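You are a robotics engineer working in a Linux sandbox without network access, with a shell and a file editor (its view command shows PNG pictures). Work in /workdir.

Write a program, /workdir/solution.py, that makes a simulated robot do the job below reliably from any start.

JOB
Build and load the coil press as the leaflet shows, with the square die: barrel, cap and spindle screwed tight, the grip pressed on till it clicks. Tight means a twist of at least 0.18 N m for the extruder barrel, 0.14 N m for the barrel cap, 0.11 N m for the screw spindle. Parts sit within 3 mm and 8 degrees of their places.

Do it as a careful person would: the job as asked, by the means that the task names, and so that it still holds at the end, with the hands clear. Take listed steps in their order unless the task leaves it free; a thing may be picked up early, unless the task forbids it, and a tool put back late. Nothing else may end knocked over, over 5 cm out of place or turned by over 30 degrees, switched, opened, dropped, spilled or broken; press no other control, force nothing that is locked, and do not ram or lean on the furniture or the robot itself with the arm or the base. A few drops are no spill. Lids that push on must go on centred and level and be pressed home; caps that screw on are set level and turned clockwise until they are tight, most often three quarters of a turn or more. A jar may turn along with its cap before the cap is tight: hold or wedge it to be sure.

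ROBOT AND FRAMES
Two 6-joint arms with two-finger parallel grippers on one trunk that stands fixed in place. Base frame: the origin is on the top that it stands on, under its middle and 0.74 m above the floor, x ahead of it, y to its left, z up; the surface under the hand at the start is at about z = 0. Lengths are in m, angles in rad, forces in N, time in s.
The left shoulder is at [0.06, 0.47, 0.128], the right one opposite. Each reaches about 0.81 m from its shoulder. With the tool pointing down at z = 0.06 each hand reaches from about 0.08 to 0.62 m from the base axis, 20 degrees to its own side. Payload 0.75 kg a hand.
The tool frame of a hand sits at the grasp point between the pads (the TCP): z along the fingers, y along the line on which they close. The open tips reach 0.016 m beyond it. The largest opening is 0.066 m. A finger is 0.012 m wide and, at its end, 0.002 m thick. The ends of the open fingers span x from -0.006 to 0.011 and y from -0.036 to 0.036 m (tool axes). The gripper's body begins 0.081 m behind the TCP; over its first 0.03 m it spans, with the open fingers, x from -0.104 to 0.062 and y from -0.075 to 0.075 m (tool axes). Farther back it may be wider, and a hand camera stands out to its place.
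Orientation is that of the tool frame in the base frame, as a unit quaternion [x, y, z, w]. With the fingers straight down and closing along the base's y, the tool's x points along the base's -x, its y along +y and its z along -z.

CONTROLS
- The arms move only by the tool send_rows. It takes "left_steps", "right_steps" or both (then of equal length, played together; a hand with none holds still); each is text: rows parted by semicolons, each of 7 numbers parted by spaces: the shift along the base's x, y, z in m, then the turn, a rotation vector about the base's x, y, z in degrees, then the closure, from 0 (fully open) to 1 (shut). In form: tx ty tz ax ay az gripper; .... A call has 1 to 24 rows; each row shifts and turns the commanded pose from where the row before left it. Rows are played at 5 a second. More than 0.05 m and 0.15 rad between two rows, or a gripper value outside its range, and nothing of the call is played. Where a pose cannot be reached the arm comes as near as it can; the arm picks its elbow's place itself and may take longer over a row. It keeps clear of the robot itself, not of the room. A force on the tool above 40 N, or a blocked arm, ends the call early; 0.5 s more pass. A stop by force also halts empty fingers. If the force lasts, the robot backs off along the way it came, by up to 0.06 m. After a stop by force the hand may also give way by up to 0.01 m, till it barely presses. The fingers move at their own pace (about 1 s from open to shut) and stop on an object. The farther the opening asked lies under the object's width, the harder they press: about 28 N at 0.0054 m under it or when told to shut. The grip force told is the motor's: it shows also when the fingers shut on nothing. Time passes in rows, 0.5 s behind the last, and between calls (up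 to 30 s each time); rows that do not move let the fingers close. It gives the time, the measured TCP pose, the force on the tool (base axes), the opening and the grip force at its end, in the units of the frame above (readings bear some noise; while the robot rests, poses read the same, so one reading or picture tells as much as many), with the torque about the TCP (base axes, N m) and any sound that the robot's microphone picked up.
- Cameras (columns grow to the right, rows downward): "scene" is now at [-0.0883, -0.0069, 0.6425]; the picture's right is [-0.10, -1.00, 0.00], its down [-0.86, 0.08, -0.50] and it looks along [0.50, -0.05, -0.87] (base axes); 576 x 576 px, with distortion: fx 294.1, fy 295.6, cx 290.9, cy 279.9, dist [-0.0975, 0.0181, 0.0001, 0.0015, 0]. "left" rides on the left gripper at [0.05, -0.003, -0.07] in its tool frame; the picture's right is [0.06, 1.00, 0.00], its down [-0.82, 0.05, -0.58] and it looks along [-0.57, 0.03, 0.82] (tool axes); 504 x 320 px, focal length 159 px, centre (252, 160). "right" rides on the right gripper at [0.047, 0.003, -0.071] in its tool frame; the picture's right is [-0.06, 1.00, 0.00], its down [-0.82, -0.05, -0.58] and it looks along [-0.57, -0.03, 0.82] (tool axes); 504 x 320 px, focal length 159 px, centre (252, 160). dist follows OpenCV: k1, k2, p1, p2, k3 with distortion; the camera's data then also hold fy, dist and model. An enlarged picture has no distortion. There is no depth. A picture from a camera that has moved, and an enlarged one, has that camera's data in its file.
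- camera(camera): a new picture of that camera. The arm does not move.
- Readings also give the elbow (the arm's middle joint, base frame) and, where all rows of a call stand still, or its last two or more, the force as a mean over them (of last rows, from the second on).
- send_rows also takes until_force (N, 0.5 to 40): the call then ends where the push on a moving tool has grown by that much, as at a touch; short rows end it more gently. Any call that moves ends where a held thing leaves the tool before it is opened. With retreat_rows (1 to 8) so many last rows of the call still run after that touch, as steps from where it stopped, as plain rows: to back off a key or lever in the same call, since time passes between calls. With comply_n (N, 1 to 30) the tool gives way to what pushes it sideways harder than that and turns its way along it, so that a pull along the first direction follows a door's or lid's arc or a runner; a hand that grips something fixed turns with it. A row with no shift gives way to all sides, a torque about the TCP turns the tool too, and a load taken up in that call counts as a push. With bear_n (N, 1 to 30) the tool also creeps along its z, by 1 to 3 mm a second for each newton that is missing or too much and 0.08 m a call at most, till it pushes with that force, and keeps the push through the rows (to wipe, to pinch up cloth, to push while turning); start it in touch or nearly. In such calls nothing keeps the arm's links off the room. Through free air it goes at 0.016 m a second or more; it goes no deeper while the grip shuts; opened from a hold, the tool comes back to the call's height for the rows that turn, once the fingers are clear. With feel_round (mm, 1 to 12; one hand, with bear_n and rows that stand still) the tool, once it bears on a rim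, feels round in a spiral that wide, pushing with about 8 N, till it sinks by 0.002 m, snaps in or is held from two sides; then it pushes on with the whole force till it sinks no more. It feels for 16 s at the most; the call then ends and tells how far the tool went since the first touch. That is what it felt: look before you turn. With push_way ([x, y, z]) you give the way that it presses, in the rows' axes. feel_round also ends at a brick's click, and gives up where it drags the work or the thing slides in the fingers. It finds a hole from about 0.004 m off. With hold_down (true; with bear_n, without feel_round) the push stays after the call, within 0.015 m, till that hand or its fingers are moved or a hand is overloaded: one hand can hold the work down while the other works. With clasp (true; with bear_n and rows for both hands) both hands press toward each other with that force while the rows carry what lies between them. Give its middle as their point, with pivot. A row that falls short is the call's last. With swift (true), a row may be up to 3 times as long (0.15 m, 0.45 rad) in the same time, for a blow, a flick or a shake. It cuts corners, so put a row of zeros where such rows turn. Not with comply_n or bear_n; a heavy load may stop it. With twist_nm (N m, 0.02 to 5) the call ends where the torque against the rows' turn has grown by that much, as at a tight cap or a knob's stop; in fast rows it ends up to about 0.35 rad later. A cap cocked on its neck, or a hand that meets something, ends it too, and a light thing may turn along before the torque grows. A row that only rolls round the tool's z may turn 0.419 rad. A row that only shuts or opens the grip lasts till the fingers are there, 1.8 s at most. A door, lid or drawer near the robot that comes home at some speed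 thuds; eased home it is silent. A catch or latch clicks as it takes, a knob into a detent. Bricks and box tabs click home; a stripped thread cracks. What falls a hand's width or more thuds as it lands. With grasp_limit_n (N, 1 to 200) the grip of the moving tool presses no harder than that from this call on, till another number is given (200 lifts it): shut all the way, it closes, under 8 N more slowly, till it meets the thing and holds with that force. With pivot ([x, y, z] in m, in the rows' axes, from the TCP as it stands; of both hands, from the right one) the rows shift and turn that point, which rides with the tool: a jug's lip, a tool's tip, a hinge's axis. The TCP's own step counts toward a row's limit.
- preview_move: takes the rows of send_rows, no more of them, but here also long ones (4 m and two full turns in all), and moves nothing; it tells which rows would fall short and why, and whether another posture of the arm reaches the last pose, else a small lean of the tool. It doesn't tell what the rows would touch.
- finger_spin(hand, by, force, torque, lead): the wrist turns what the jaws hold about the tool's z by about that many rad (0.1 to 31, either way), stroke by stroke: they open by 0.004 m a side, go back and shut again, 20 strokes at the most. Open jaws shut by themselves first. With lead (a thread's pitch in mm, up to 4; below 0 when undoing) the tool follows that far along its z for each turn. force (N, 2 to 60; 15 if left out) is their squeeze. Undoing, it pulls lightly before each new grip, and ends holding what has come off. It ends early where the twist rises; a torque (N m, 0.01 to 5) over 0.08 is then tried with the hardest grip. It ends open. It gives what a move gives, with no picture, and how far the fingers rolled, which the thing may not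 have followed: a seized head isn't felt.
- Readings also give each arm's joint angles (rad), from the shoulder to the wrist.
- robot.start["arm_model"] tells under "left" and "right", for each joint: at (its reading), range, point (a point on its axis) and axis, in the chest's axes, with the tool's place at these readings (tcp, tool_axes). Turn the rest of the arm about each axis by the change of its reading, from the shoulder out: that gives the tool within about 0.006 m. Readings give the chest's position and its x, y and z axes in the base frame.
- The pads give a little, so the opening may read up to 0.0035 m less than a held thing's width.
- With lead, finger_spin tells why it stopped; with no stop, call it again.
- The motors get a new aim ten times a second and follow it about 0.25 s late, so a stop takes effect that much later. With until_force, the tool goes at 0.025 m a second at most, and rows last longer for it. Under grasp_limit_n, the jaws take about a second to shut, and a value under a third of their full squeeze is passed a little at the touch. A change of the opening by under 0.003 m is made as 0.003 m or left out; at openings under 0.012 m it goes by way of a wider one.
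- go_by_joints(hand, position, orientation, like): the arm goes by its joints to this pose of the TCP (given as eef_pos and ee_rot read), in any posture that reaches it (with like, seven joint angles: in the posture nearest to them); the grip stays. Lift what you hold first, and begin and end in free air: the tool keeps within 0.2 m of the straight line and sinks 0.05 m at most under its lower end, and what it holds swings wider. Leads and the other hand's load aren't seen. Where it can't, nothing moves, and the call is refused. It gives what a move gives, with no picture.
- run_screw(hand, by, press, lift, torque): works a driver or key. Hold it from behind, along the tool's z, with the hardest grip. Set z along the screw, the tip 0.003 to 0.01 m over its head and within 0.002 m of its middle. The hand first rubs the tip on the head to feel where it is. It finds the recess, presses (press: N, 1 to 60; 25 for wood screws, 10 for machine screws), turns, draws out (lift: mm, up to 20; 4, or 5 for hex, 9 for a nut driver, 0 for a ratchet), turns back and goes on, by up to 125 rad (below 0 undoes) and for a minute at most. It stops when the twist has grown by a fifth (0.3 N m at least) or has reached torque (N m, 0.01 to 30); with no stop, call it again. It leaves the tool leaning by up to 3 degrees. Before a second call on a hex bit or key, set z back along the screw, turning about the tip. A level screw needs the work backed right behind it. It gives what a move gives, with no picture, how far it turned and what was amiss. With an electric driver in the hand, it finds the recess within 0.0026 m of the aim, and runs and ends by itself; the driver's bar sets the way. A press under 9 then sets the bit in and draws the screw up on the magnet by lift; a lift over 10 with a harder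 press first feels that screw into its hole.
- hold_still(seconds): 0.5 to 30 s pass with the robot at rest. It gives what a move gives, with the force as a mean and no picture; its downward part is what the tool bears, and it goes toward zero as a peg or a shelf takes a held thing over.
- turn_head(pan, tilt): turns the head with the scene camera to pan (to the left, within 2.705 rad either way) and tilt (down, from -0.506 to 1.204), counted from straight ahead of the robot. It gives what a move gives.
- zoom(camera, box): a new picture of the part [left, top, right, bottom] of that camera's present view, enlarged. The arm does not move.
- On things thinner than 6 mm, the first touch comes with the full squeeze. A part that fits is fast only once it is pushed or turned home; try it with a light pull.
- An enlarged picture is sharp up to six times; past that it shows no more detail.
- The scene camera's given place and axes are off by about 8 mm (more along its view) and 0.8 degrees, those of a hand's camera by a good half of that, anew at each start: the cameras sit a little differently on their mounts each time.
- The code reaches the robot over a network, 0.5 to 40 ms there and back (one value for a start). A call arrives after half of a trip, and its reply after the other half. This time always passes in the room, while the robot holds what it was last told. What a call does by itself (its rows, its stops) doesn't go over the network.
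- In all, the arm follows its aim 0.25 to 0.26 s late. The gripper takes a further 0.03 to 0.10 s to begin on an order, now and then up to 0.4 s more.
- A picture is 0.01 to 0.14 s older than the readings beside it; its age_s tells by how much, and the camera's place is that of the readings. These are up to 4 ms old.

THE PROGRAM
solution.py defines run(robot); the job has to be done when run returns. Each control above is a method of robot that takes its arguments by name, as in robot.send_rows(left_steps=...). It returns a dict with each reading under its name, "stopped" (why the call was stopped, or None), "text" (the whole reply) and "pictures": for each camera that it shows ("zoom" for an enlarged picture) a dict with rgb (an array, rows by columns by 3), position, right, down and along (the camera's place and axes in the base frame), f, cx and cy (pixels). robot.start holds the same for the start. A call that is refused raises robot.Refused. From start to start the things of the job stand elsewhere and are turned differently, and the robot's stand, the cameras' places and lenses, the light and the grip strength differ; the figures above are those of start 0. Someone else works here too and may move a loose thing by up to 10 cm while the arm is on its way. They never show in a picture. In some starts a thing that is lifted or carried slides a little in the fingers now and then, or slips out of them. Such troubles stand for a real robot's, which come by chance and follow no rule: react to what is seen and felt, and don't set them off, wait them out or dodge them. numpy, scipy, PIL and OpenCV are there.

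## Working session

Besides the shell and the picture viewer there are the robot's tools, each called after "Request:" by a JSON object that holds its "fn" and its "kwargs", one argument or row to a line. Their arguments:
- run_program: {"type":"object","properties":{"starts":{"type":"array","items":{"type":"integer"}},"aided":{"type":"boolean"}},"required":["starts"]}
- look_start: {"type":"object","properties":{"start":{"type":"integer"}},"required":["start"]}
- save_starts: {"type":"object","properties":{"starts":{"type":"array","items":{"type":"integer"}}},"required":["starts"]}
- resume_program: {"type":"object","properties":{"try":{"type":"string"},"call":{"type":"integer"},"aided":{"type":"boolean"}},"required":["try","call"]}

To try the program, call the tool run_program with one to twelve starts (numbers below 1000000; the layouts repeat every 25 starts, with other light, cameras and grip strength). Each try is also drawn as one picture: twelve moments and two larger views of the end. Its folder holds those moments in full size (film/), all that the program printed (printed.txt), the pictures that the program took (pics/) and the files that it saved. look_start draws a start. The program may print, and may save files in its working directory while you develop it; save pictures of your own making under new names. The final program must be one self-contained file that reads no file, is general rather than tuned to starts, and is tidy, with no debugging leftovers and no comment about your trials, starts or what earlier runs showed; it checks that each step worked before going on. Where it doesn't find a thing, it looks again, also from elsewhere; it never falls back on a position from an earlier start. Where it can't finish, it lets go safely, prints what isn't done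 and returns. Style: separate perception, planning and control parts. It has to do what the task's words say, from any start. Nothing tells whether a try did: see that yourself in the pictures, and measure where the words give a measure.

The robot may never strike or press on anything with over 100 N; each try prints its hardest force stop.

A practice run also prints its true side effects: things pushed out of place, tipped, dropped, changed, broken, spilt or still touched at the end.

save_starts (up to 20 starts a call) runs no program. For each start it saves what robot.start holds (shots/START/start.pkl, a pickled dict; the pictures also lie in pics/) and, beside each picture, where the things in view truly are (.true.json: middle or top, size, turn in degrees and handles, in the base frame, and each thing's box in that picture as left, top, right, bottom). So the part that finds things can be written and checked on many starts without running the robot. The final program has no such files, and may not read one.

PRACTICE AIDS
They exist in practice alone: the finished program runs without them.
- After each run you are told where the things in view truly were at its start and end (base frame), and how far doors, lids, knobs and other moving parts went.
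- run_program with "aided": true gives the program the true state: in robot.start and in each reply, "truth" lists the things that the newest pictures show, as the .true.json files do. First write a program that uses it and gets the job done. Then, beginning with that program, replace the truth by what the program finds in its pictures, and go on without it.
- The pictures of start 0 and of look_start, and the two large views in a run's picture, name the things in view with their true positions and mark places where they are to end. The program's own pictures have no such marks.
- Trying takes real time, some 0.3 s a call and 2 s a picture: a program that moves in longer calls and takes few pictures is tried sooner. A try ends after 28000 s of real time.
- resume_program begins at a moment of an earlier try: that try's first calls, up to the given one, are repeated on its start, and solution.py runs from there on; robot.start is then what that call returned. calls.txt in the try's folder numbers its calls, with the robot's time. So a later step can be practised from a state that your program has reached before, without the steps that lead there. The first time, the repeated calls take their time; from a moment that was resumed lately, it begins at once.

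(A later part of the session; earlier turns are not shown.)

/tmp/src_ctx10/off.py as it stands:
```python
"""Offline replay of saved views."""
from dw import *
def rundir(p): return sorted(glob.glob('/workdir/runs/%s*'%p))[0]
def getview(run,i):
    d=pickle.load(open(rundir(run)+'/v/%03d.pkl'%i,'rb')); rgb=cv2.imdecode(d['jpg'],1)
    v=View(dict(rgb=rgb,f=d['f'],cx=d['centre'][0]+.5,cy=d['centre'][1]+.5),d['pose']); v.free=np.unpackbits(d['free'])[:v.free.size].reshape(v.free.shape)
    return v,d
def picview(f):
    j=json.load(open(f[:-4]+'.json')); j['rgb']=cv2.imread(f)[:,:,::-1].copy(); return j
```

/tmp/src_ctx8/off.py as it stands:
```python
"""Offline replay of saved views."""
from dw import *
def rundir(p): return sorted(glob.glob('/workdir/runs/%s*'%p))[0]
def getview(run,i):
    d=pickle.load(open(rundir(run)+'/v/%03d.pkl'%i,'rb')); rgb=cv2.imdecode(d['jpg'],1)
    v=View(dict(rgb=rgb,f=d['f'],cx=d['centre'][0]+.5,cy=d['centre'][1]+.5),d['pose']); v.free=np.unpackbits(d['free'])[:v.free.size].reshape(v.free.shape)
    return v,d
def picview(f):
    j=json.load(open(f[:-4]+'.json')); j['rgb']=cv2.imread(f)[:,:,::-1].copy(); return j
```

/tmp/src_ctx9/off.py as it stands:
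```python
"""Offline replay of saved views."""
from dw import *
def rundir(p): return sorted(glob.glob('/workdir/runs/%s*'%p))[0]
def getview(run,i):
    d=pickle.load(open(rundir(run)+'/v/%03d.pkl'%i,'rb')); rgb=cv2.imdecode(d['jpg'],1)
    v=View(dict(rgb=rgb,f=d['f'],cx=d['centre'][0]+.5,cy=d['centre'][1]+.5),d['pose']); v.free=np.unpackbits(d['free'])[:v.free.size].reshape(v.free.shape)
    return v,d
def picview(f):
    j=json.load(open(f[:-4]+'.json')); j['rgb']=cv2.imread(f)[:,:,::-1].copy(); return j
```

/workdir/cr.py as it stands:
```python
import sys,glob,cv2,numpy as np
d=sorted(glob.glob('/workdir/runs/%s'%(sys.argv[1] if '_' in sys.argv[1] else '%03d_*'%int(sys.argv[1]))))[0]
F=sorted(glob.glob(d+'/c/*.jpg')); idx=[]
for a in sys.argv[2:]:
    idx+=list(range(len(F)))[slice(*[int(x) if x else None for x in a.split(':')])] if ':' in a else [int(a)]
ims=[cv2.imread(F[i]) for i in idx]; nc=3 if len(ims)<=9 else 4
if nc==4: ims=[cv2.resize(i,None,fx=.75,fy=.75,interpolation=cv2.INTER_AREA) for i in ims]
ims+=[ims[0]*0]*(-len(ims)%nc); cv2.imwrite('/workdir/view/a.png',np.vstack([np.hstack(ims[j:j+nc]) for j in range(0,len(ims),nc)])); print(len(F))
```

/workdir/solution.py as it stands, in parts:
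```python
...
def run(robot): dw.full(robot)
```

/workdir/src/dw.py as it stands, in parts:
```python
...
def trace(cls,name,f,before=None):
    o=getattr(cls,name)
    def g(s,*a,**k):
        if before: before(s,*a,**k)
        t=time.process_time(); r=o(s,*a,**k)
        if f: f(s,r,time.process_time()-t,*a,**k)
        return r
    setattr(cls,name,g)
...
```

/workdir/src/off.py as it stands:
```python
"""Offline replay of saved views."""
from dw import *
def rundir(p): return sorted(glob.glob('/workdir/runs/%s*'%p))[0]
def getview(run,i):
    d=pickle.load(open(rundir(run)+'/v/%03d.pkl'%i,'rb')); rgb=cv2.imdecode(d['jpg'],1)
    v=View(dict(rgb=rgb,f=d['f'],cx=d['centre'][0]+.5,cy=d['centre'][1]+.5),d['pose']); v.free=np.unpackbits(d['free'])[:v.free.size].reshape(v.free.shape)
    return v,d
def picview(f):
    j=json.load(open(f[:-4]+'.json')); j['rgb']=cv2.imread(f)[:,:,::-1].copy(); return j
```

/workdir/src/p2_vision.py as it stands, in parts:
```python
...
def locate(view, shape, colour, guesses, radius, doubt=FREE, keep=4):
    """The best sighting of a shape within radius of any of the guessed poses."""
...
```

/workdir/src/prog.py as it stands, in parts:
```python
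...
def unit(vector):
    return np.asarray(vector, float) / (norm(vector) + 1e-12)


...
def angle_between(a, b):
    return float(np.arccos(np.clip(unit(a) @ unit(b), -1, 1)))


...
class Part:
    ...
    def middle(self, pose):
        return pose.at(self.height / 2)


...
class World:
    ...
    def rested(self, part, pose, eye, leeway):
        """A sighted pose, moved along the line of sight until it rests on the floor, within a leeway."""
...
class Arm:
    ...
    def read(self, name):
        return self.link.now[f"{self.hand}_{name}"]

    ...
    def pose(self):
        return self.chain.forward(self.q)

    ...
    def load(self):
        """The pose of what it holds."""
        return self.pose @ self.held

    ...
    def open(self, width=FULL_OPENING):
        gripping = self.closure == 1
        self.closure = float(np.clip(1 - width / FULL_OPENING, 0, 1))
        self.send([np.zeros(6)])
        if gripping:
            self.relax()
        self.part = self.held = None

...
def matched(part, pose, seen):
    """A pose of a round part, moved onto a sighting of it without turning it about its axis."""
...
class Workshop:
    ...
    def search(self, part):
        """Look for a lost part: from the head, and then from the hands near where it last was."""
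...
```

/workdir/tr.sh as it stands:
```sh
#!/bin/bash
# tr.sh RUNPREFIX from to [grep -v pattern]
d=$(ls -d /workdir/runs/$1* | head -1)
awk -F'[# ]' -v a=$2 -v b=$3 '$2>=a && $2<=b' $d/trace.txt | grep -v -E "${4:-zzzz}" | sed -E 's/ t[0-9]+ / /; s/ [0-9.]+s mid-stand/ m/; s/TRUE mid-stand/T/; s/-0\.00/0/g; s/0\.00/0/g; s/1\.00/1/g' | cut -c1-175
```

View /workdir/view/a.png

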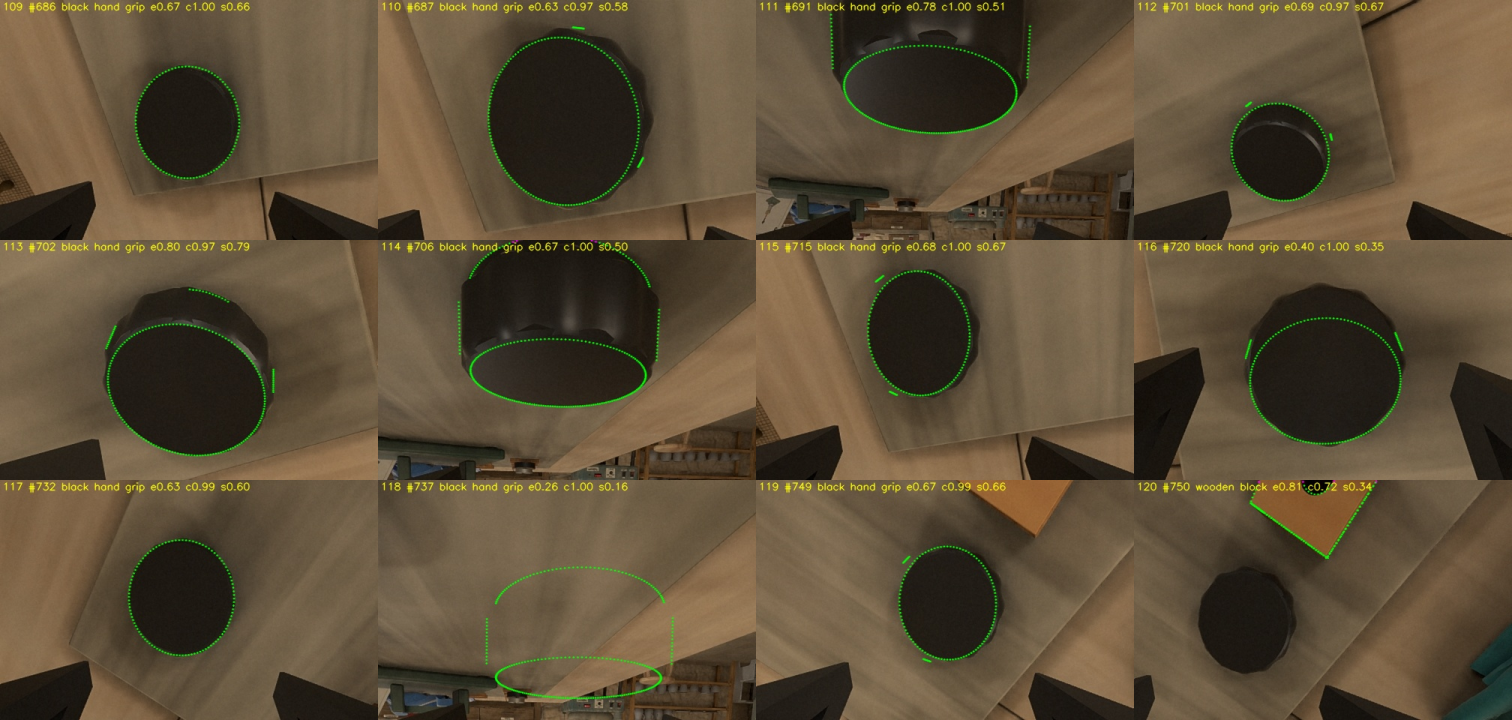

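```bash
cd /workdir && grep calibrated runs/055_start235/trace.txt; cat > exp/r2.py <<'EOF'
import sys; sys.path.insert(0,'/workdir/src')
from off import *
import re
for d in sorted(glob.glob('/workdir/runs/05[345]*')):
    T=open(d+'/trace.txt').read().split('\n'); run=d.split('/')[-1]
    w=pickle.load(open(d+'/ck_setup.pkl','rb')).world
    for i,l in enumerate(T):
        if ' PICK ' in l:
            m=re.search(r' c(\d+) ',T[i+1])
            if not m: continue
            D=pickle.load(open(d+'/v/%03d.pkl'%int(m[1]),'rb')); part=D['part']; r=D['result']
            if r.edges<.4: continue
            p=matched(part,D['guesses'][0],r.pose); q=w.rested(part,p,D['pose'].p,.006)
            s=unit(part.middle(p)-D['pose'].p); sh=(q.p-p.p)@s
            if abs(sh)>.001:
                nxt=next((x for x in T[i+2:i+8] if re.search(r' c\d+ |missed|otherwise|not lie',x)),'')
                k=re.search(r' d \[(.*?)\]',nxt)
                out='then d.s %.1f dz %.1f'%(np.array(k[1].split(),float)@s,float(k[1].split()[2])) if k else nxt[-40:]
                print(run[:3],run[-3:],m[1],part.name[-9:],'e%.2f steep %.2f shift %.1f'%(r.edges,-s[2],1000*sh),out)
EOF
OMP_NUM_THREADS=1 python exp/r2.py | sort -k8,8 -t' ' | awk '{print}' | head -70
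```

```text
#38 t124 calibrated left [ 0.34  0.58  0.01 -1.75 -0.74 -1.12] [2.6 -4.4 3.4]
#61 t200 calibrated right [-1.71 -0.25  0.14  2.46  0.77  1.6 ] [0.4 -1.7 -1.1]
055 235 114 hand grip e0.67 steep 0.46 shift -7.1  the fingers missed the black hand grip.
055 235 123 hand grip e0.84 steep 0.51 shift -5.4  the fingers missed the black hand grip.
055 235 128 hand grip e0.85 steep 0.52 shift -6.2  the fingers missed the black hand grip.
055 235 111 hand grip e0.78 steep 0.53 shift -5.1  the fingers missed the black hand grip.
055 235 125 hand grip e0.89 steep 0.53 shift -5.7  the fingers missed the black hand grip.
054 185 355 hand grip e0.53 steep 0.76 shift -8.4 #1696 t3001 lies otherwise
054 185 304 hand grip e0.49 steep 0.78 shift -8.8  the fingers missed the black hand grip.
054 185 174 hand grip e0.49 steep 0.82 shift -3.3  the fingers missed the black hand grip.
054 185 291 hand grip e0.50 steep 0.82 shift -6.2  the fingers missed the black hand grip.
055 235 121 hand grip e0.49 steep 0.84 shift -6.4  the fingers missed the black hand grip.
054 185 173 hand grip e0.50 steep 0.87 shift -6.8 #910 t1822 lies otherwise
054 185 161 hand grip e0.51 steep 0.88 shift -3.0  the fingers missed the black hand grip.
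054 185 182 hand grip e0.51 steep 0.88 shift -3.1  the fingers missed the black hand grip.
054 185 232 hand grip e0.51 steep 0.88 shift -3.0  the fingers missed the black hand grip.
054 185 303 hand grip e0.50 steep 0.88 shift -2.6 #1478 t2666 lies otherwise
054 185 332 hand grip e0.52 steep 0.88 shift -2.7  the fingers missed the black hand grip.
054 185 354 hand grip e0.49 steep 0.88 shift -2.1 #1693 t2994 lies otherwise
054 185 129 hand grip e0.61 steep 0.92 shift 1.4 then d.s 4.4 dz -3.8
054 185 184 hand grip e0.61 steep 0.92 shift 1.3 then d.s 4.3 dz -3.7
054 185 192 hand grip e0.61 steep 0.92 shift 2.1 then d.s 4.6 dz -4.0
054 185 247 hand grip e0.64 steep 0.92 shift 1.3 then d.s 4.0 dz -3.6
054 185 287 hand grip e0.62 steep 0.92 shift 1.2 then d.s 4.2 dz -3.9
054 185 323 hand grip e0.60 steep 0.92 shift 1.6 then d.s 4.3 dz -3.8
054 185 359 hand grip e0.63 steep 0.92 shift 1.4 then d.s 4.9 dz -4.3
054 185 364 hand grip e0.66 steep 0.92 shift 1.2 then d.s 4.2 dz -3.6
054 185 134 hand grip e0.66 steep 0.93 shift 1.6 then d.s 4.3 dz -3.8
054 185 139 hand grip e0.65 steep 0.93 shift 1.4 then d.s 3.9 dz -3.5
054 185 202 hand grip e0.65 steep 0.93 shift 1.6 then d.s 4.0 dz -3.4
054 185 207 hand grip e0.64 steep 0.93 shift 1.3 then d.s 4.1 dz -3.7
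054 185 227 hand grip e0.60 steep 0.93 shift 1.5 then d.s 4.3 dz -3.9
054 185 243 hand grip e0.63 steep 0.93 shift 1.5 then d.s 4.4 dz -3.9
054 185 272 hand grip e0.60 steep 0.93 shift 1.7 then d.s 4.6 dz -4.1
054 185 282 hand grip e0.64 steep 0.93 shift 1.5 then d.s 4.0 dz -3.7
055 239 95 w spindle e0.48 steep 0.96 shift -6.8 e: the fingers missed the screw spindle.
053 167 63 er barrel e0.47 steep 0.99 shift -6.2 uder barrel does not lie as it was seen.
054 212 31 er barrel e0.42 steep 0.99 shift -12.8 uder barrel does not lie as it was seen.
054 218 31 er barrel e0.46 steep 0.99 shift -6.7 uder barrel does not lie as it was seen.
053 167 58 er barrel e0.40 steep 1.00 shift -1.9 uder barrel does not lie as it was seen.
```

```bash
cd /workdir && grep -c "lies otherwise" runs/05[345]*/trace.txt | grep -v ":0"; ./tr.sh 055_start224 730 826 'place \|foot\|delivery' | grep -v "place \|delivery\|foot" | cut -c1-200 | head -24; ./tr.sh 055_start224 400 434 | grep -v "place \|delivery\|foot" | cut -c1-200
```

```text
runs/053_start182/trace.txt:1
runs/053_start194/trace.txt:1
runs/054_start185/trace.txt:4
runs/055_start239/trace.txt:2
#730  c116 r crew spindle [539.6 -65.8 153.5](-0.01 0 1) e0.75 c1 s0.71 d [-0.1 -0.2 -1.1] m [-0.1 -0.2 179.9] T [0.0 -1.0 181.0] y-156 t0
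#730   on press [-0.3 -0.1 140.9](0 0.01 1) yaw -91
#730 >> The screw spindle is down and turns no more under a twist of 0.14 N m.
#732 >> The screw spindle is in place.
#732 checkpoint 8 call 732
#732 ===== black hand grip wall 2391
#738  c117 l ck hand grip [560.6 227.0 15.8](0.02 0.05 1) e0.72 c0.99 s0.72 d [-2.8 -2.5 1.0] m [21.5 293.2 13.1] T [33.0 296.0 10.0] y-84 t0
#738   ferry left 1.9 s cost 2.2
#738 PICK l black hand grip cost 2.2 lean 24 tool [ 0.35 -0.2  -0.91] -> [424.6 0.0 12.0](0 0 1)
#742  c118 l ck hand grip [561.7 232.8 12.6](0.01 0.01 1) e0.75 c1 s0.78 d [0.4 5.1 -1.4] m [22.4 298.5 10.0] T [33.0 296.0 10.0] y-84 t0
#745 shut 200 op 54.9 F 32
#747  c119 l ck hand grip [562.6 233.7 56.6](0 0.01 1) e0.87 c1 s0.72 d [-0.5 0.2 -1.5] m [23.2 299.4 53.9] T [34.0 296.0 55.0] y-83 t0
#747 held [8.2 0.1 21.5](-0.41 0.01 -0.91) op 0.0549
#747 picked held [8.2 0.1 21.5](-0.41 0.01 -0.91) op 0.0549
#747 LAY l black hand grip [424.6 0.0 12.0](0 0 1)
#749  c120 l ck hand grip [425.2 0.9 50.1](0.01 0.01 1) e0.82 c1 s0.67 d [-0.0 0.2 0.2] m [-114.1 66.7 47.5] T [-109.0 66.0 47.0] y-105 t0
#749 held [8.2 0.2 21.3](-0.40 0.01 -0.91) op 0.0549
#759  c121 r ck hand grip [432.2 6.8 21.2](-0.16 -0.58 0.80) e0.65 c0.91 s0.58 d [6.6 2.3 5.9] m [-108.8 66.6 16.5] T [-110.0 64.0 10.0] y-105 t0
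#759 PICK r black hand grip cost 1.9 lean 46 tool [ 0.55 -0.09 -0.83] -> [539.4 -65.6 232.6](0 0 1)
#764  c122 r ck hand grip [429.0 8.1 33.9](-0.15 -0.54 0.83) e0.30 c1 s0.28 d [-2.6 3.6 7.8] m [-111.8 68.4 29.6] T [-110.0 64.0 10.0] y-105 t0
#764 >> Trouble: the black hand grip does not lie as it was seen.
#764 SEARCH black hand grip
#773 survey 8.1s
#777  c123 r ck hand grip [432.4 6.6 20.9](-0.18 -0.57 0.80) e0.64 c0.91 s0.57 d [7.7 2.2 4.7] m [-108.8 66.6 16.3] T [-110.0 64.0 10.0] y-105 t0
#400 led in 0 [0.0 0.3 139.9] tilt 0 F [18. 15.  5.] op 30.4
#401  c75 r ruder piston [538.4 -65.5 153.0](0.07 0.06 1) e0.82 c1 s0.62 d [-0.1 -0.3 0.1] m [-0.1 0.1 150.0] T [0.0 -1.0 151.0] y70 t5
#401   on press [-0.6 0.8 140.0](0.06 -0.07 1) yaw -130
#407  c76 r ruder piston [543.1 -62.7 130.1](-0.20 -0.01 0.98) e0.48 c1 s0.44 d [1.9 2.1 -5.1] m [1.9 2.1 126.9] T [-1.0 -1.0 132.0] y74 t0
#407   on press [2.2 -3.9 117.1](-0.01 0.20 0.98) yaw 0
#408  c77 r ruder piston [540.1 -59.8 149.4](-0.10 -0.34 0.93) e0.65 c1 s0.49 d [-0.1 1.7 -10.9] m [-0.1 1.7 145.8] T [-1.0 -1.0 132.0] y74 t0
#408   on press [5.1 -1.0 136.4](-0.34 0.11 0.93) yaw -93
#412  c78 r ruder piston [544.6 -61.8 127.0](-0.23 -0.06 0.97) e0.61 c1 s0.49 d [3.1 2.5 -8.3] m [3.1 2.5 123.7] T [-1.0 -1.0 132.0] y74 t0
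#412   on press [3.1 -5.5 114.0](-0.06 0.23 0.97) yaw 0
#413  c79 r ruder piston [538.8 -63.6 159.0](-0.03 -0.44 0.90) e0.51 c1 s0.51 d [-0.7 -3.1 -1.6] m [-0.7 -3.1 155.0] T [-1.0 -1.0 132.0] y74 t0
#413   on press [1.3 0.4 146.1](-0.44 0.03 0.90) yaw -91
#413 >> The extruder piston is not in its seat.
#418  c80 r ruder piston [542.6 -56.3 147.0](-0.15 -0.43 0.89) e0.55 c0.95 s0.43 d [2.7 7.5 -12.0] m [2.0 4.4 143.0] T [-1.0 -1.0 132.0] y74 t0
#419  c81 r ruder piston [541.1 -60.3 127.6](0 0 1) e0.40 c0.81 s0.37 d [0.0 0.3 -18.3] m [2.0 4.6 124.7] T [-1.0 -1.0 132.0] y74 t0
#419   ferry right 141.8 s cost inf
#425  c82 l ruder piston [550.9 -74.8 132.2](-0.01 0.30 0.95) e0.37 c0.88 s0.36 d [9.7 -11.4 4.1] m [11.7 -6.8 128.8] T [-1.0 -1.0 132.0] y74 t0
#427  c83 l ruder piston [556.4 -71.3 152.9](-0.92 0.37 -0.08) e0.38 c0.84 s0.35 d [6.0 -7.3 14.4] m [8.0 -2.7 139.2] T [-1.0 -1.0 132.0] y74 t0
#427 >> Trouble: the extruder piston is not where it was seen.
#433  c84 r ruder piston [538.2 -65.6 135.6](0.05 0.06 1) e0.80 c1 s0.62 d [-0.5 -0.1 0.6] m [-0.5 -0.1 132.6] T [-1.0 -1.0 132.0] y74 t0
#433   on press [-0.7 1.0 122.6](0.06 -0.05 1) yaw 0
#433 >> The extruder piston is in place.
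#433 checkpoint 6 call 433
#433 ===== barrel cap wall 1694
```

```bash
cd /workdir && ./tr.sh 055_start230 925 980 | grep -v "place \|delivery" | cut -c1-200 | tail -32; echo;  ./tr.sh 055_start239 780 830 | grep -v "place \|delivery" | cut -c1-200 | tail -30
```

```text
#947   on press [-3.3 5.3 210.2](0 -0.01 1) yaw 0
#948  c123 r ck hand grip [530.9 -45.8 220.4](0.01 0 1) e0.89 c1 s0.87 d [-5.1 -3.5 -6.6] m [-5.1 -3.5 220.0] T [0.0 0.0 215.0] y-98 t0
#948   on press [-3.3 5.4 210.0](0 -0.01 1) yaw -92
#948 >> The black hand grip is not in its seat.
#951  c124 r ck hand grip [531.2 -45.8 220.5](0.01 0 1) e0.89 c0.92 s0.84 d [0.3 -0.0 0.1] m [-4.8 -3.5 220.1] T [0.0 0.0 215.0] y-98 t0
#951 PICK r black hand grip cost 1.1 lean 56 tool [ 0.41  0.72 -0.56] -> [536.2 -42.3 230.3](0 0 1)
#955  c125 r ck hand grip [533.2 -45.5 218.4](0 -0.01 1) e0.83 c1 s0.58 d [1.8 0.2 -2.1] m [-3.0 -3.3 218.0] T [0.0 0.0 215.0] y-98 t0
#958 shut 200 op 54.7 F 33
#959 TEXT ['heard: pop']
#960  c126 r ck hand grip [531.4 -44.5 259.9](-0.03 -0.04 1) e0.57 c1 s0.49 d [-0.2 -0.9 -1.0] m [-5.0 -2.6 259.5] T [-1.0 1.0 257.0] y-98 t3
#961  c127 r ck hand grip [532.3 -42.7 259.4](-0.04 -0.06 1) e0.85 c1 s0.58 d [-0.3 -0.7 -2.2] m [-4.3 -1.0 259.0] T [-1.0 1.0 257.0] y-98 t4
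#961 held [14.1 0.1 21.2](-0.78 0 -0.62) op 0.0547
#961 picked held [14.1 0.1 21.2](-0.78 0 -0.62) op 0.0547
#963  c128 r stand [537.8 -41.9 11.9](-0.02 -0.01 1) e0.63 c1 s0.33 d [1.0 0.2 1.6] 0.7s
#965  c129 r ck hand grip [533.5 -44.3 251.6](0.01 0.01 1) e0.77 c1 s0.48 d [0.1 0.1 -0.1] m [-0.2 -0.7 249.7] T [1.0 0.0 249.0] y-116 t1
#965 held [14.1 0.1 21.4](-0.78 0 -0.62) op 0.0547
#965 LEAD r black hand grip lean 52 stretch 0.89 [0.0 0.0]
#966     foot [-2.0 -1.5 229.6] aim [-1.9 -1.7 230.0] tilt 0.10 F [16 16  4]
#967     foot [-3.6 -1.4 219.7] aim [-1.9 -1.7 220.0] tilt 0.10 F [ 4  2 13]
#968     foot [0.3 0.1 208.0] aim [1.9 1.7 219.0] tilt 0.07 F [-18 -16  -5]
#969     foot [-0.0 -0.5 206.4] aim [0.7 0.7 204.0] tilt 0 F [-19 -19  -3]
#969 led in 0 [-0.0 -0.5 206.4] tilt 0 F [-19. -19.  -3.] op 54.7
#970  c130 r ck hand grip [533.4 -44.2 218.3](0.02 0.02 1) e0.74 c1 s0.46 d [-0.2 -0.1 -0.0] m [-0.2 -0.6 216.4] T [1.0 0.0 216.0] y-116 t2
#970   on press [-0.7 0.5 206.4](0.02 -0.02 1) yaw -110
#971 TEXT ['heard: snap']
#971     foot [-1.0 -1.1 203.7] aim [-0.0 -0.5 204.4] tilt 0 F [15 12 28]
#972     foot [-0.9 -0.9 203.9] aim [-1.0 -1.1 203.7] tilt 0 F [ 1 -1  7]
#978  c131 r ck hand grip [531.2 -45.3 220.2](0.01 0 1) e0.74 c1 s0.71 d [-2.6 -1.8 4.8] m [-2.6 -1.8 218.3] T [0.0 0.0 215.0] y-116 t0
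#978   on press [-1.7 2.7 208.3](0 -0.01 1) yaw -0
#978 >> The black hand grip is in place.
#978 >> The coil press is built and loaded.
#980 end wall 2214 cpu 304 {'turn_head': array([1.  , 0.53, 0.  ]), 'camera': array([1.  , 1.18, 0.  ]), 'send_rows': array([ 834.  , 1045.37, 4971.  ]), 'zoom': array([144.  

#800  c129 r ck hand grip [547.2 -68.5 219.8](0.01 0.01 1) e0.83 c1 s0.82 d [-4.4 -3.9 -6.8] m [-4.4 -3.9 219.9] T [0.0 0.0 215.0] y71 t0
#800   on press [-3.9 4.5 209.9](0.01 -0.01 1) yaw -91
#800 >> The black hand grip is not in its seat.
#803  c130 r ck hand grip [547.2 -68.4 220.5](0.01 0.01 1) e0.82 c0.99 s0.82 d [0.0 0.1 0.7] m [-4.3 -3.8 220.6] T [0.0 0.0 215.0] y71 t0
#803 PICK r black hand grip cost 0.9 lean 52 tool [ 0.6   0.51 -0.62] -> [551.6 -64.5 229.9](0 0 1)
#807  c131 r ck hand grip [548.6 -67.3 218.5](-0.01 0 1) e0.81 c1 s0.64 d [1.3 1.0 -2.0] m [-3.1 -2.8 218.6] T [0.0 0.0 215.0] y71 t0
#809 shut 200 op 55.0 F 32
#810 TEXT ['heard: pop']
#811  c132 r ck hand grip [549.4 -65.6 261.2](-0.07 -0.05 1) e0.76 c1 s0.45 d [0.4 0.2 -1.5] m [-2.9 -1.7 261.3] T [0.0 1.0 259.0] y71 t4
#811 held [13.2 0.0 22.0](-0.74 0 -0.68) op 0.055
#811 picked held [13.2 0.0 22.0](-0.74 0 -0.68) op 0.055
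#813  c133 r stand [551.9 -64.7 12.5](-0.01 -0.01 1) e0.64 c1 s0.64 d [-0.1 -0.4 2.7] 0.8s
#815  c134 r ck hand grip [550.6 -65.9 253.8](-0.01 0 1) e0.71 c1 s0.47 d [0.0 -0.2 0.0] m [1.1 0.2 251.3] T [2.0 2.0 251.0] y70 t0
#815 held [13.2 -0.2 21.9](-0.74 0 -0.68) op 0.055
#815 LEAD r black hand grip lean 47 stretch 0.90 [0.0 0.0]
#816     foot [-2.8 -2.9 229.0] aim [-1.9 -1.6 230.0] tilt 0.09 F [17 14  5]
#817     foot [-1.4 -2.0 230.7] aim [-2.0 -1.7 230.3] tilt 0.11 F [17 14  4]
#818     foot [-1.8 -1.9 211.8] aim [-1.9 -1.6 220.0] tilt 0.08 F [4 1 5]
#819     foot [1.0 -0.3 206.7] aim [1.9 1.6 219.0] tilt 0.06 F [-19 -19  -7]
#820     foot [0.3 -0.6 206.7] aim [0.8 0.6 204.0] tilt 0.01 F [-20 -18  -3]
#820 led in 0 [0.3 -0.6 206.7] tilt 0.01 F [-20. -18.  -3.] op 55.0
#821  c135 r ck hand grip [549.4 -67.1 219.3](0.02 0.01 1) e0.70 c1 s0.47 d [-0.1 -0.2 0.1] m [0.2 -0.8 216.8] T [1.0 1.0 217.0] y70 t2
#821   on press [-1.0 0.1 206.8](0.01 -0.03 1) yaw -91
#822 TEXT ['heard: snap']
#822     foot [-0.9 -1.5 203.9] aim [0.3 -0.6 204.7] tilt 0.01 F [10  6 26]
#823     foot [-1.0 -1.4 204.1] aim [-0.9 -1.5 203.9] tilt 0.01 F [2 2 7]
#829  c136 r ck hand grip [547.3 -68.3 220.4](0.01 0.01 1) e0.74 c1 s0.74 d [-2.2 -2.2 4.4] m [-2.2 -2.2 217.9] T [0.0 0.0 215.0] y70 t0
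#829   on press [-2.2 2.3 207.9](0.01 -0.01 1) yaw 0
#829 >> The black hand grip is in place.
#829 >> The coil press is built and loaded.
```

```bash
cd /workdir && python cr.py 055_start224 76 77 78 79 84 121; cat > exp/r3.py <<'EOF'
import sys; sys.path.insert(0,'/workdir/src')
from off import *
import re
SNUG=np.array([.002,.002,.004,.02,.02,.2])
for d in sorted(glob.glob('/workdir/runs/05[45]*')):
    T=open(d+'/trace.txt').read().split('\n'); run=d.split('/')[-1]; o=[]
    for l in T:
        m=re.search(r' c(\d+) . (ruder piston|t. clay plug) ',l)
        if m:
            D=pickle.load(open(d+'/v/%03d.pkl'%int(m[1]),'rb'))
            if D['radius']==.003 and D['shape'].screen is not None:
                v,D=getview(run,int(m[1])); r=D['result']; g=D['guesses'][0]
                a=locate(v,D['shape'],None,D['guesses'],.003,SNUG)
                f=lambda s:'%.0f/%.0f/%.0f'%(100*s.score,1000*(s.pose.p-g.p)[2],np.degrees(angle_between(s.pose.axis,Z)))
                o.append(f(r)+'>'+f(a))
    print(run[-3:],*o,sep='  ',flush=True)
EOF
OMP_NUM_THREADS=1 python exp/r3.py
```

```text
132
167  75/-2/2>74/-2/0  84/-2/1>84/-2/0  85/0/4>90/-0/0
179  75/-1/1>65/-1/0  80/-1/1>81/-1/0  92/-0/0>92/-0/0
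180  61/-2/1>66/-2/1  81/-2/1>81/-2/1  79/-1/2>79/-1/2
181  68/-0/0>66/-0/0  69/-0/0>71/-0/0  71/1/3>71/1/2
185  66/-0/2>66/-0/0  84/-0/1>83/-0/1  88/1/1>88/1/0
188  68/-1/3>66/-2/0  82/-1/1>82/-2/0  91/-0/1>90/-0/0
211  62/-2/2>62/-2/0  73/-2/1>73/-2/0  67/-0/5>70/-1/0
212  71/-2/1>71/-2/0  83/-2/0>83/-2/0  86/-1/0>86/-1/0
216  70/-1/0>70/-1/0  78/-1/0>78/-1/0  65/-0/3>69/-0/0
218  67/-2/3>67/-2/0  83/-2/0>83/-2/0  74/-1/0>74/-1/0
220  69/-1/2>70/-1/0  79/-0/2>83/-1/0  77/1/3>79/1/1
221  69/-2/1>71/-2/0  75/-2/1>71/-2/1  73/-0/2>73/-0/2
223  74/-2/1>73/-2/0  89/-2/0>89/-2/0  82/-0/4>90/-1/0
224  63/-2/1>64/-2/0  79/-1/0>78/-1/0  44/-5/12>61/-1/1  49/-8/14>62/-0/1  62/1/4>70/0/0
227  72/-2/3>73/-3/0  59/-2/5>65/-2/1  87/-2/1>87/-2/0
229  58/-1/1>51/-1/0  86/-1/1>85/-1/1  92/-1/0>92/-1/0
230  66/-2/1>65/-2/0  79/-2/0>71/-2/0  81/-1/1>81/-1/1
233  73/-2/3>70/-2/0  85/-1/3>84/-2/0  87/-0/3>87/-0/3
235  70/-1/3>71/-1/0  89/-1/1>89/-1/0  77/0/5>80/0/2
238  64/-1/3>62/-2/0  78/-1/0>78/-1/0  80/1/4>80/0/1
239  72/-1/0>72/-1/0  65/-1/4>74/-1/1  46/8/9>40/4/1  77/0/5>89/-0/0
240  72/-0/2>72/-1/0  89/-1/1>89/-1/0  87/0/3>87/0/3
242  71/-2/1>70/-2/0  84/-2/0>84/-2/0  85/-0/0>85/-0/0
244  68/-1/3>70/-1/0
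```

View /workdir/view/a.png

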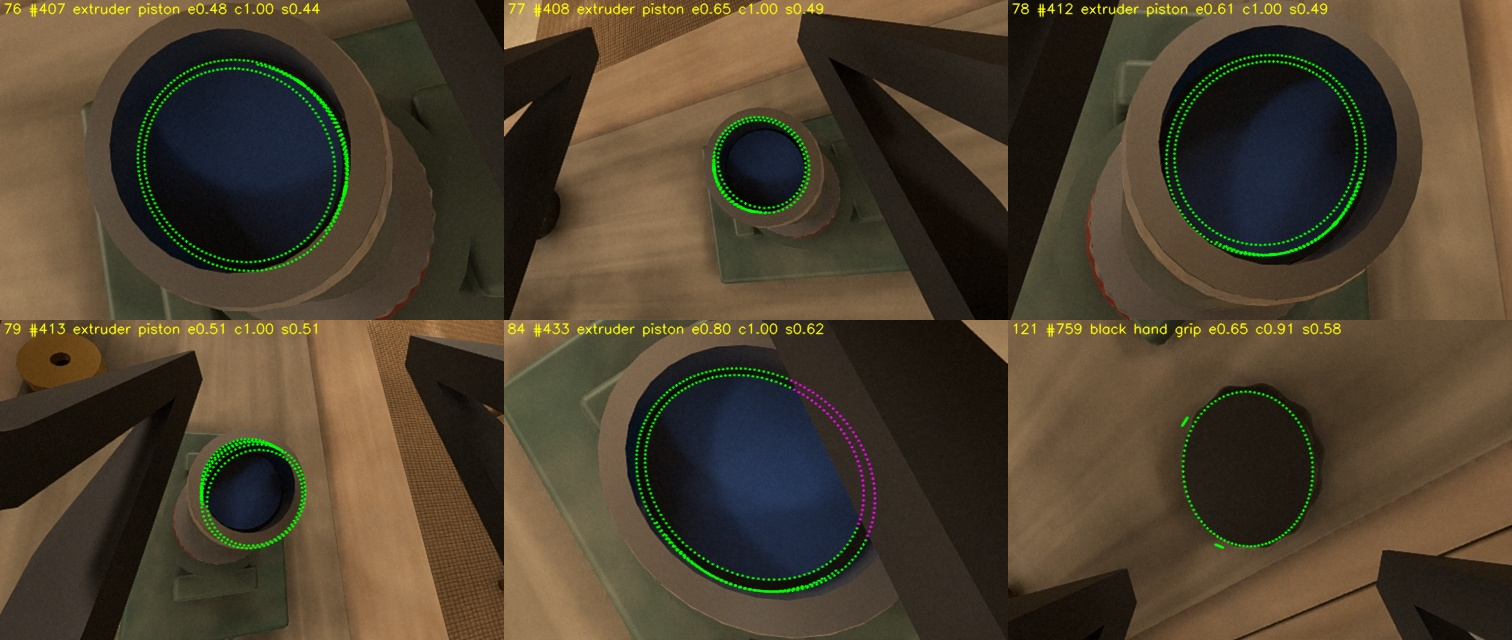

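```bash
cd /workdir && ./tr.sh 055_start239 320 400 | grep -v "place \|delivery\|foot" | cut -c1-190; ./tr.sh 055_start239 528 575 | grep -v "place \|delivery\|foot" | cut -c1-190
```

```text
#320  c57 r te clay plug [549.4 -66.4 109.7](-0.07 0.04 1) e0.70 c1 s0.65 d [-0.7 -0.4 -1.1] m [-0.7 -0.4 108.9] T [-1.0 1.0 110.0] y65 t0
#320   on press [-0.9 -0.1 96.9](0.04 0.07 1) yaw -0
#320 >> The white clay plug is in place.
#320 checkpoint 5 call 320
#320 ===== extruder piston wall 875
#326  c58 l ruder piston [378.6 130.1 8.1](-0.03 0.26 0.96) e0.71 c1 s0.67 d [-3.4 -4.4 -4.8] m [-171.1 198.3 5.0] T [-164.0 202.0 4.0] y14 t32
#327  c59 l ruder piston [377.9 133.7 3.5](0 0 1) e0.46 c1 s0.32 d [-0.4 1.0 -4.3] m [-171.5 199.2 0.7] T [-164.0 202.0 4.0] y14 t32
#327   ferry left 2.4 s cost 2.1
#327 PICK l extruder piston cost 2.1 lean 24 tool [ 0.03  0.15 -0.99] -> [418.5 12.9 12.0](0 0 1)
#331  c60 l ruder piston [378.3 134.8 3.5](-0.03 -0.21 0.98) e0.49 c1 s0.44 d [-0.2 -0.0 -4.5] m [-171.3 198.2 0.5] T [-164.0 202.0 4.0] y14 t32
#331 lies otherwise
#331   ferry left 2.6 s cost 2.1
#331 PICK l extruder piston cost 2.1 lean 24 tool [-0.04 -0.2  -0.98] -> [418.5 12.9 12.0](0 0 1)
#335  c61 l ruder piston [379.5 130.4 2.7](0.15 0.12 0.98) e0.41 c1 s0.36 d [2.9 -1.1 -0.8] m [-168.3 197.1 -0.2] T [-164.0 202.0 4.0] y14 t32
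#335 lies otherwise
#341  c62 r ruder piston [391.8 135.7 8.0](-0.54 -0.01 0.84) e0.83 c1 s0.79 d [5.4 4.1 3.9] m [-162.9 201.2 3.6] T [-164.0 202.0 4.0] y14 t32
#342  c63 r ruder piston [383.5 133.6 9.0](0 0 1) e0.36 c1 s0.33 d [-2.9 -2.1 2.6] m [-165.8 199.1 6.2] T [-164.0 202.0 4.0] y14 t32
#342   ferry right 31.3 s cost inf
#342 >> Trouble: no hand can take the extruder piston as it lies.
#348  c64 l ruder piston [385.4 133.5 6.5](-0.50 0.02 0.86) e0.76 c1 s0.71 d [-6.0 -1.9 -1.3] m [-168.9 199.2 2.4] T [-164.0 202.0 4.0] y14 t32
#349  c65 l ruder piston [378.5 134.8 7.5](0 0 1) e0.48 c1 s0.36 d [-1.9 1.2 2.4] m [-170.9 200.4 4.8] T [-164.0 202.0 4.0] y14 t32
#349   ferry left 2.3 s cost 2.1
#349 PICK l extruder piston cost 2.1 lean 24 tool [ 0.11 -0.   -0.99] -> [418.5 12.9 12.0](0 0 1)
#353  c66 l ruder piston [387.4 132.5 6.3](-0.52 0.04 0.85) e0.79 c1 s0.81 d [1.8 -0.8 -0.4] m [-167.1 198.4 2.0] T [-164.0 202.0 4.0] y14 t32
#356 shut 200 op 30.4 F 33
#358  c67 l ruder piston [390.1 129.9 50.7](-0.52 0.04 0.85) e0.78 c1 s0.70 d [0.6 0.8 -0.6] m [-164.4 195.8 46.4] T [-162.0 198.0 49.0] y15 t32
#358 held [11.3 0.1 25.6](-0.41 0 -0.91) op 0.0304
#358 picked held [11.3 0.1 25.6](-0.41 0 -0.91) op 0.0304
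#358 LAY l extruder piston [418.5 12.9 12.0](0 0 1)
#361  c68 l ruder piston [416.7 15.1 53.4](0 0 1) e0.77 c1 s0.69 d [-0.1 0.2 0.2] m [-132.6 80.7 50.6] T [-130.0 81.0 52.0] y143 t1
#361 held [11.4 0.1 25.3](-0.40 0 -0.91) op 0.0304
#371  c69 r ruder piston [420.3 15.1 12.1](0 -0.06 1) e0.78 c0.98 s0.74 d [2.6 0.8 0.4] m [-128.9 80.1 9.3] T [-129.0 80.0 10.0] y143 t0
#371 PICK r extruder piston cost 0.9 lean 46 tool [-0.    0.72 -0.69] -> [549.3 -65.5 162.8](0 0 1)
#375  c70 r ruder piston [420.6 14.0 11.7](0 -0.01 1) e0.82 c1 s0.85 d [0.2 -0.7 -0.4] m [-128.7 79.4 8.9] T [-129.0 80.0 10.0] y143 t0
#378 shut 200 op 30.4 F 33
#380  c71 r ruder piston [421.4 15.5 54.3](0 -0.01 1) e0.82 c1 s0.69 d [-0.2 0.0 -0.4] m [-127.9 80.9 51.5] T [-128.0 81.0 53.0] y144 t0
#380 held [16.3 -0.1 24.3](-0.71 0 -0.70) op 0.0304
#380 picked held [16.3 -0.1 24.3](-0.71 0 -0.70) op 0.0304
#382  c72 r stand [550.0 -64.9 13.1](0 0 1) e0.74 c1 s0.67 d [0.6 0.5 0.3] 0.7s
#384  c73 r ruder piston [550.4 -65.8 182.6](0 0 1) e0.82 c1 s0.68 d [-0.1 -0.1 -0.1] m [1.1 -0.4 179.6] T [2.0 0.0 180.0] y93 t1
#384 held [16.5 -0.0 24.2](-0.71 0 -0.70) op 0.0304
#384 LEAD r extruder piston lean 46 stretch 0.87 [0.0 0.0]
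#389 led in 0 [-0.8 -0.0 138.3] tilt 0.01 F [18. 16.  2.] op 30.4
#390  c74 r ruder piston [548.1 -65.9 151.4](0.05 0.04 1) e0.88 c1 s0.62 d [-0.1 -0.1 0.0] m [-0.8 -0.0 148.3] T [0.0 0.0 149.0] y94 t4
#390   on press [-0.5 1.3 138.4](0.04 -0.05 1) yaw -141
#396  c75 r ruder piston [546.2 -62.7 143.1](0.08 -0.14 0.99) e0.70 c1 s0.46 d [-2.4 1.4 7.9] m [-2.4 1.4 139.9] T [0.0 1.0 132.0] y98 t0
#396   on press [2.8 3.1 130.0](-0.14 -0.08 0.99) yaw -0
#397  c76 r ruder piston [547.0 -67.0 148.7](0.06 0.07 1) e0.81 c1 s0.50 d [-1.7 -0.9 -11.1] m [-1.7 -0.9 145.6] T [0.0 1.0 132.0] y98 t0
#397   on press [-1.6 2.3 135.6](0.07 -0.06 1) yaw -91
#399  c77 r ruder piston [547.0 -64.4 135.5](0.08 -0.03 1) e0.79 c1 s0.77 d [-1.5 0.8 0.4] m [-1.5 0.8 132.4] T [0.0 1.0 132.0] y98 t0
#399   on press [1.1 2.3 122.4](-0.03 -0.08 1) yaw -0
#399 >> The extruder piston is in place.
#399 checkpoint 6 call 399
#399 ===== barrel cap wall 1172
#528 >> The barrel cap is in place.
#528 checkpoint 7 call 528
#528 ===== screw spindle wall 1432
#534  c93 l crew spindle [414.8 242.2 2.9](0.93 0.30 0.23) e0.53 c0.98 s0.53 d [2.3 -4.8 -12.9] m [-99.3 320.0 -1.1] T [-100.0 325.0 12.0] y-93 t81
#535  c94 l wooden block [446.5 210.5 10.5](0.02 0.03 1) e0.83 c0.79 s0.61 d [-4.9 -3.4 -1.4] 0.4s
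#535   ferry left 13.0 s cost 3.1
#535 PICK l screw spindle cost 3.1 lean 77 tool [-0.11  0.32 -0.94] -> [472.3 32.7 25.3](-0.87 -0.50 0)
#538  c95 l crew spindle [410.6 246.6 7.9](0.95 0.28 0.15) e0.48 c1 s0.50 d [-1.6 2.1 -10.4] m [-102.6 323.8 0.9] T [-100.0 325.0 12.0] y-93 t81
#540 STOP stopped in row 2 (left hand): the force on the tool passed its limit at 40 N (the readings are from after the 
#541 shut 200 op 0.0 F 23
#543 >> Trouble: the fingers missed the screw spindle.
#546  c96 l crew spindle [448.1 164.9 42.5](0.03 0.96 -0.29) e0.30 c0.49 s0.16 d [2.3 -53.5 11.0] m [-100.9 268.4 18.4] T [-144.0 368.0 0.0] y-44 t81
#547  c97 l crew spindle [446.9 190.2 45.7](-0.01 1 -0.02) e0.20 c0.80 s0.15 d [-0.4 -26.6 24.5] m [-103.6 295.4 31.8] T [-144.0 368.0 0.0] y-44 t81
#549  c98 l crew spindle [407.0 334.5 4.1](-0.02 -0.99 -0.13) e0.34 c0.68 s0.21 d [-40.8 40.1 -21.4] m [-144.0 362.0 -14.0] T [-144.0 368.0 0.0] y-44 t81
#550  c99 l crew spindle [407.8 334.6 -1.5](-0.03 -0.99 -0.13) e0.37 c0.71 s0.24 d [-40.4 40.2 -26.9] m [-143.6 362.1 -19.5] T [-144.0 368.0 0.0] y-44 t81
#550 >> Trouble: the screw spindle is not where it was seen.
#550 SEARCH screw spindle
#558 survey 24.2s
#562  c100 l crew spindle [377.4 269.5 7.0](0.67 0.73 0.14) e0.60 c0.98 s0.56 d [3.8 3.6 -2.6] m [-146.6 364.1 -0.6] T [-144.0 368.0 0.0] y-44 t81
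#562   ferry left 18.8 s cost 3.1
#562 PICK l screw spindle cost 3.1 lean 75 tool [ 0.08  0.45 -0.89] -> [438.5 52.2 25.3](0 -1 0)
#565  c101 l crew spindle [373.8 270.7 2.7](0.67 0.73 0.14) e0.59 c1 s0.49 d [-3.6 1.2 -4.4] m [-150.2 365.3 -4.9] T [-144.0 368.0 0.0] y-44 t81
#569 shut 200 op 27.1 F 33
#571  c102 l crew spindle [380.4 272.3 46.6](0.66 0.75 0.08) e0.60 c1 s0.57 d [3.8 4.3 0.5] m [-144.0 367.6 36.8] T [-142.0 367.0 41.0] y-44 t81
#571 held [51.3 -0.4 -5.4](-0.95 0.01 0.32) op 0.0271
#571 picked held [51.3 -0.4 -5.4](-0.95 0.01 0.32) op 0.0271
#571 LAY l screw spindle [438.5 52.2 25.3](0 -1 0)
#574  c103 l crew spindle [435.5 50.3 68.5](0.02 -1 -0.03) e0.53 c1 s0.48 d [0.1 3.3 -0.5] m [-113.8 77.5 54.3] T [-111.0 77.0 56.0] y-176 t92
#574 held [54.9 -0.6 -4.8](-0.96 0.01 0.29) op 0.0271
```

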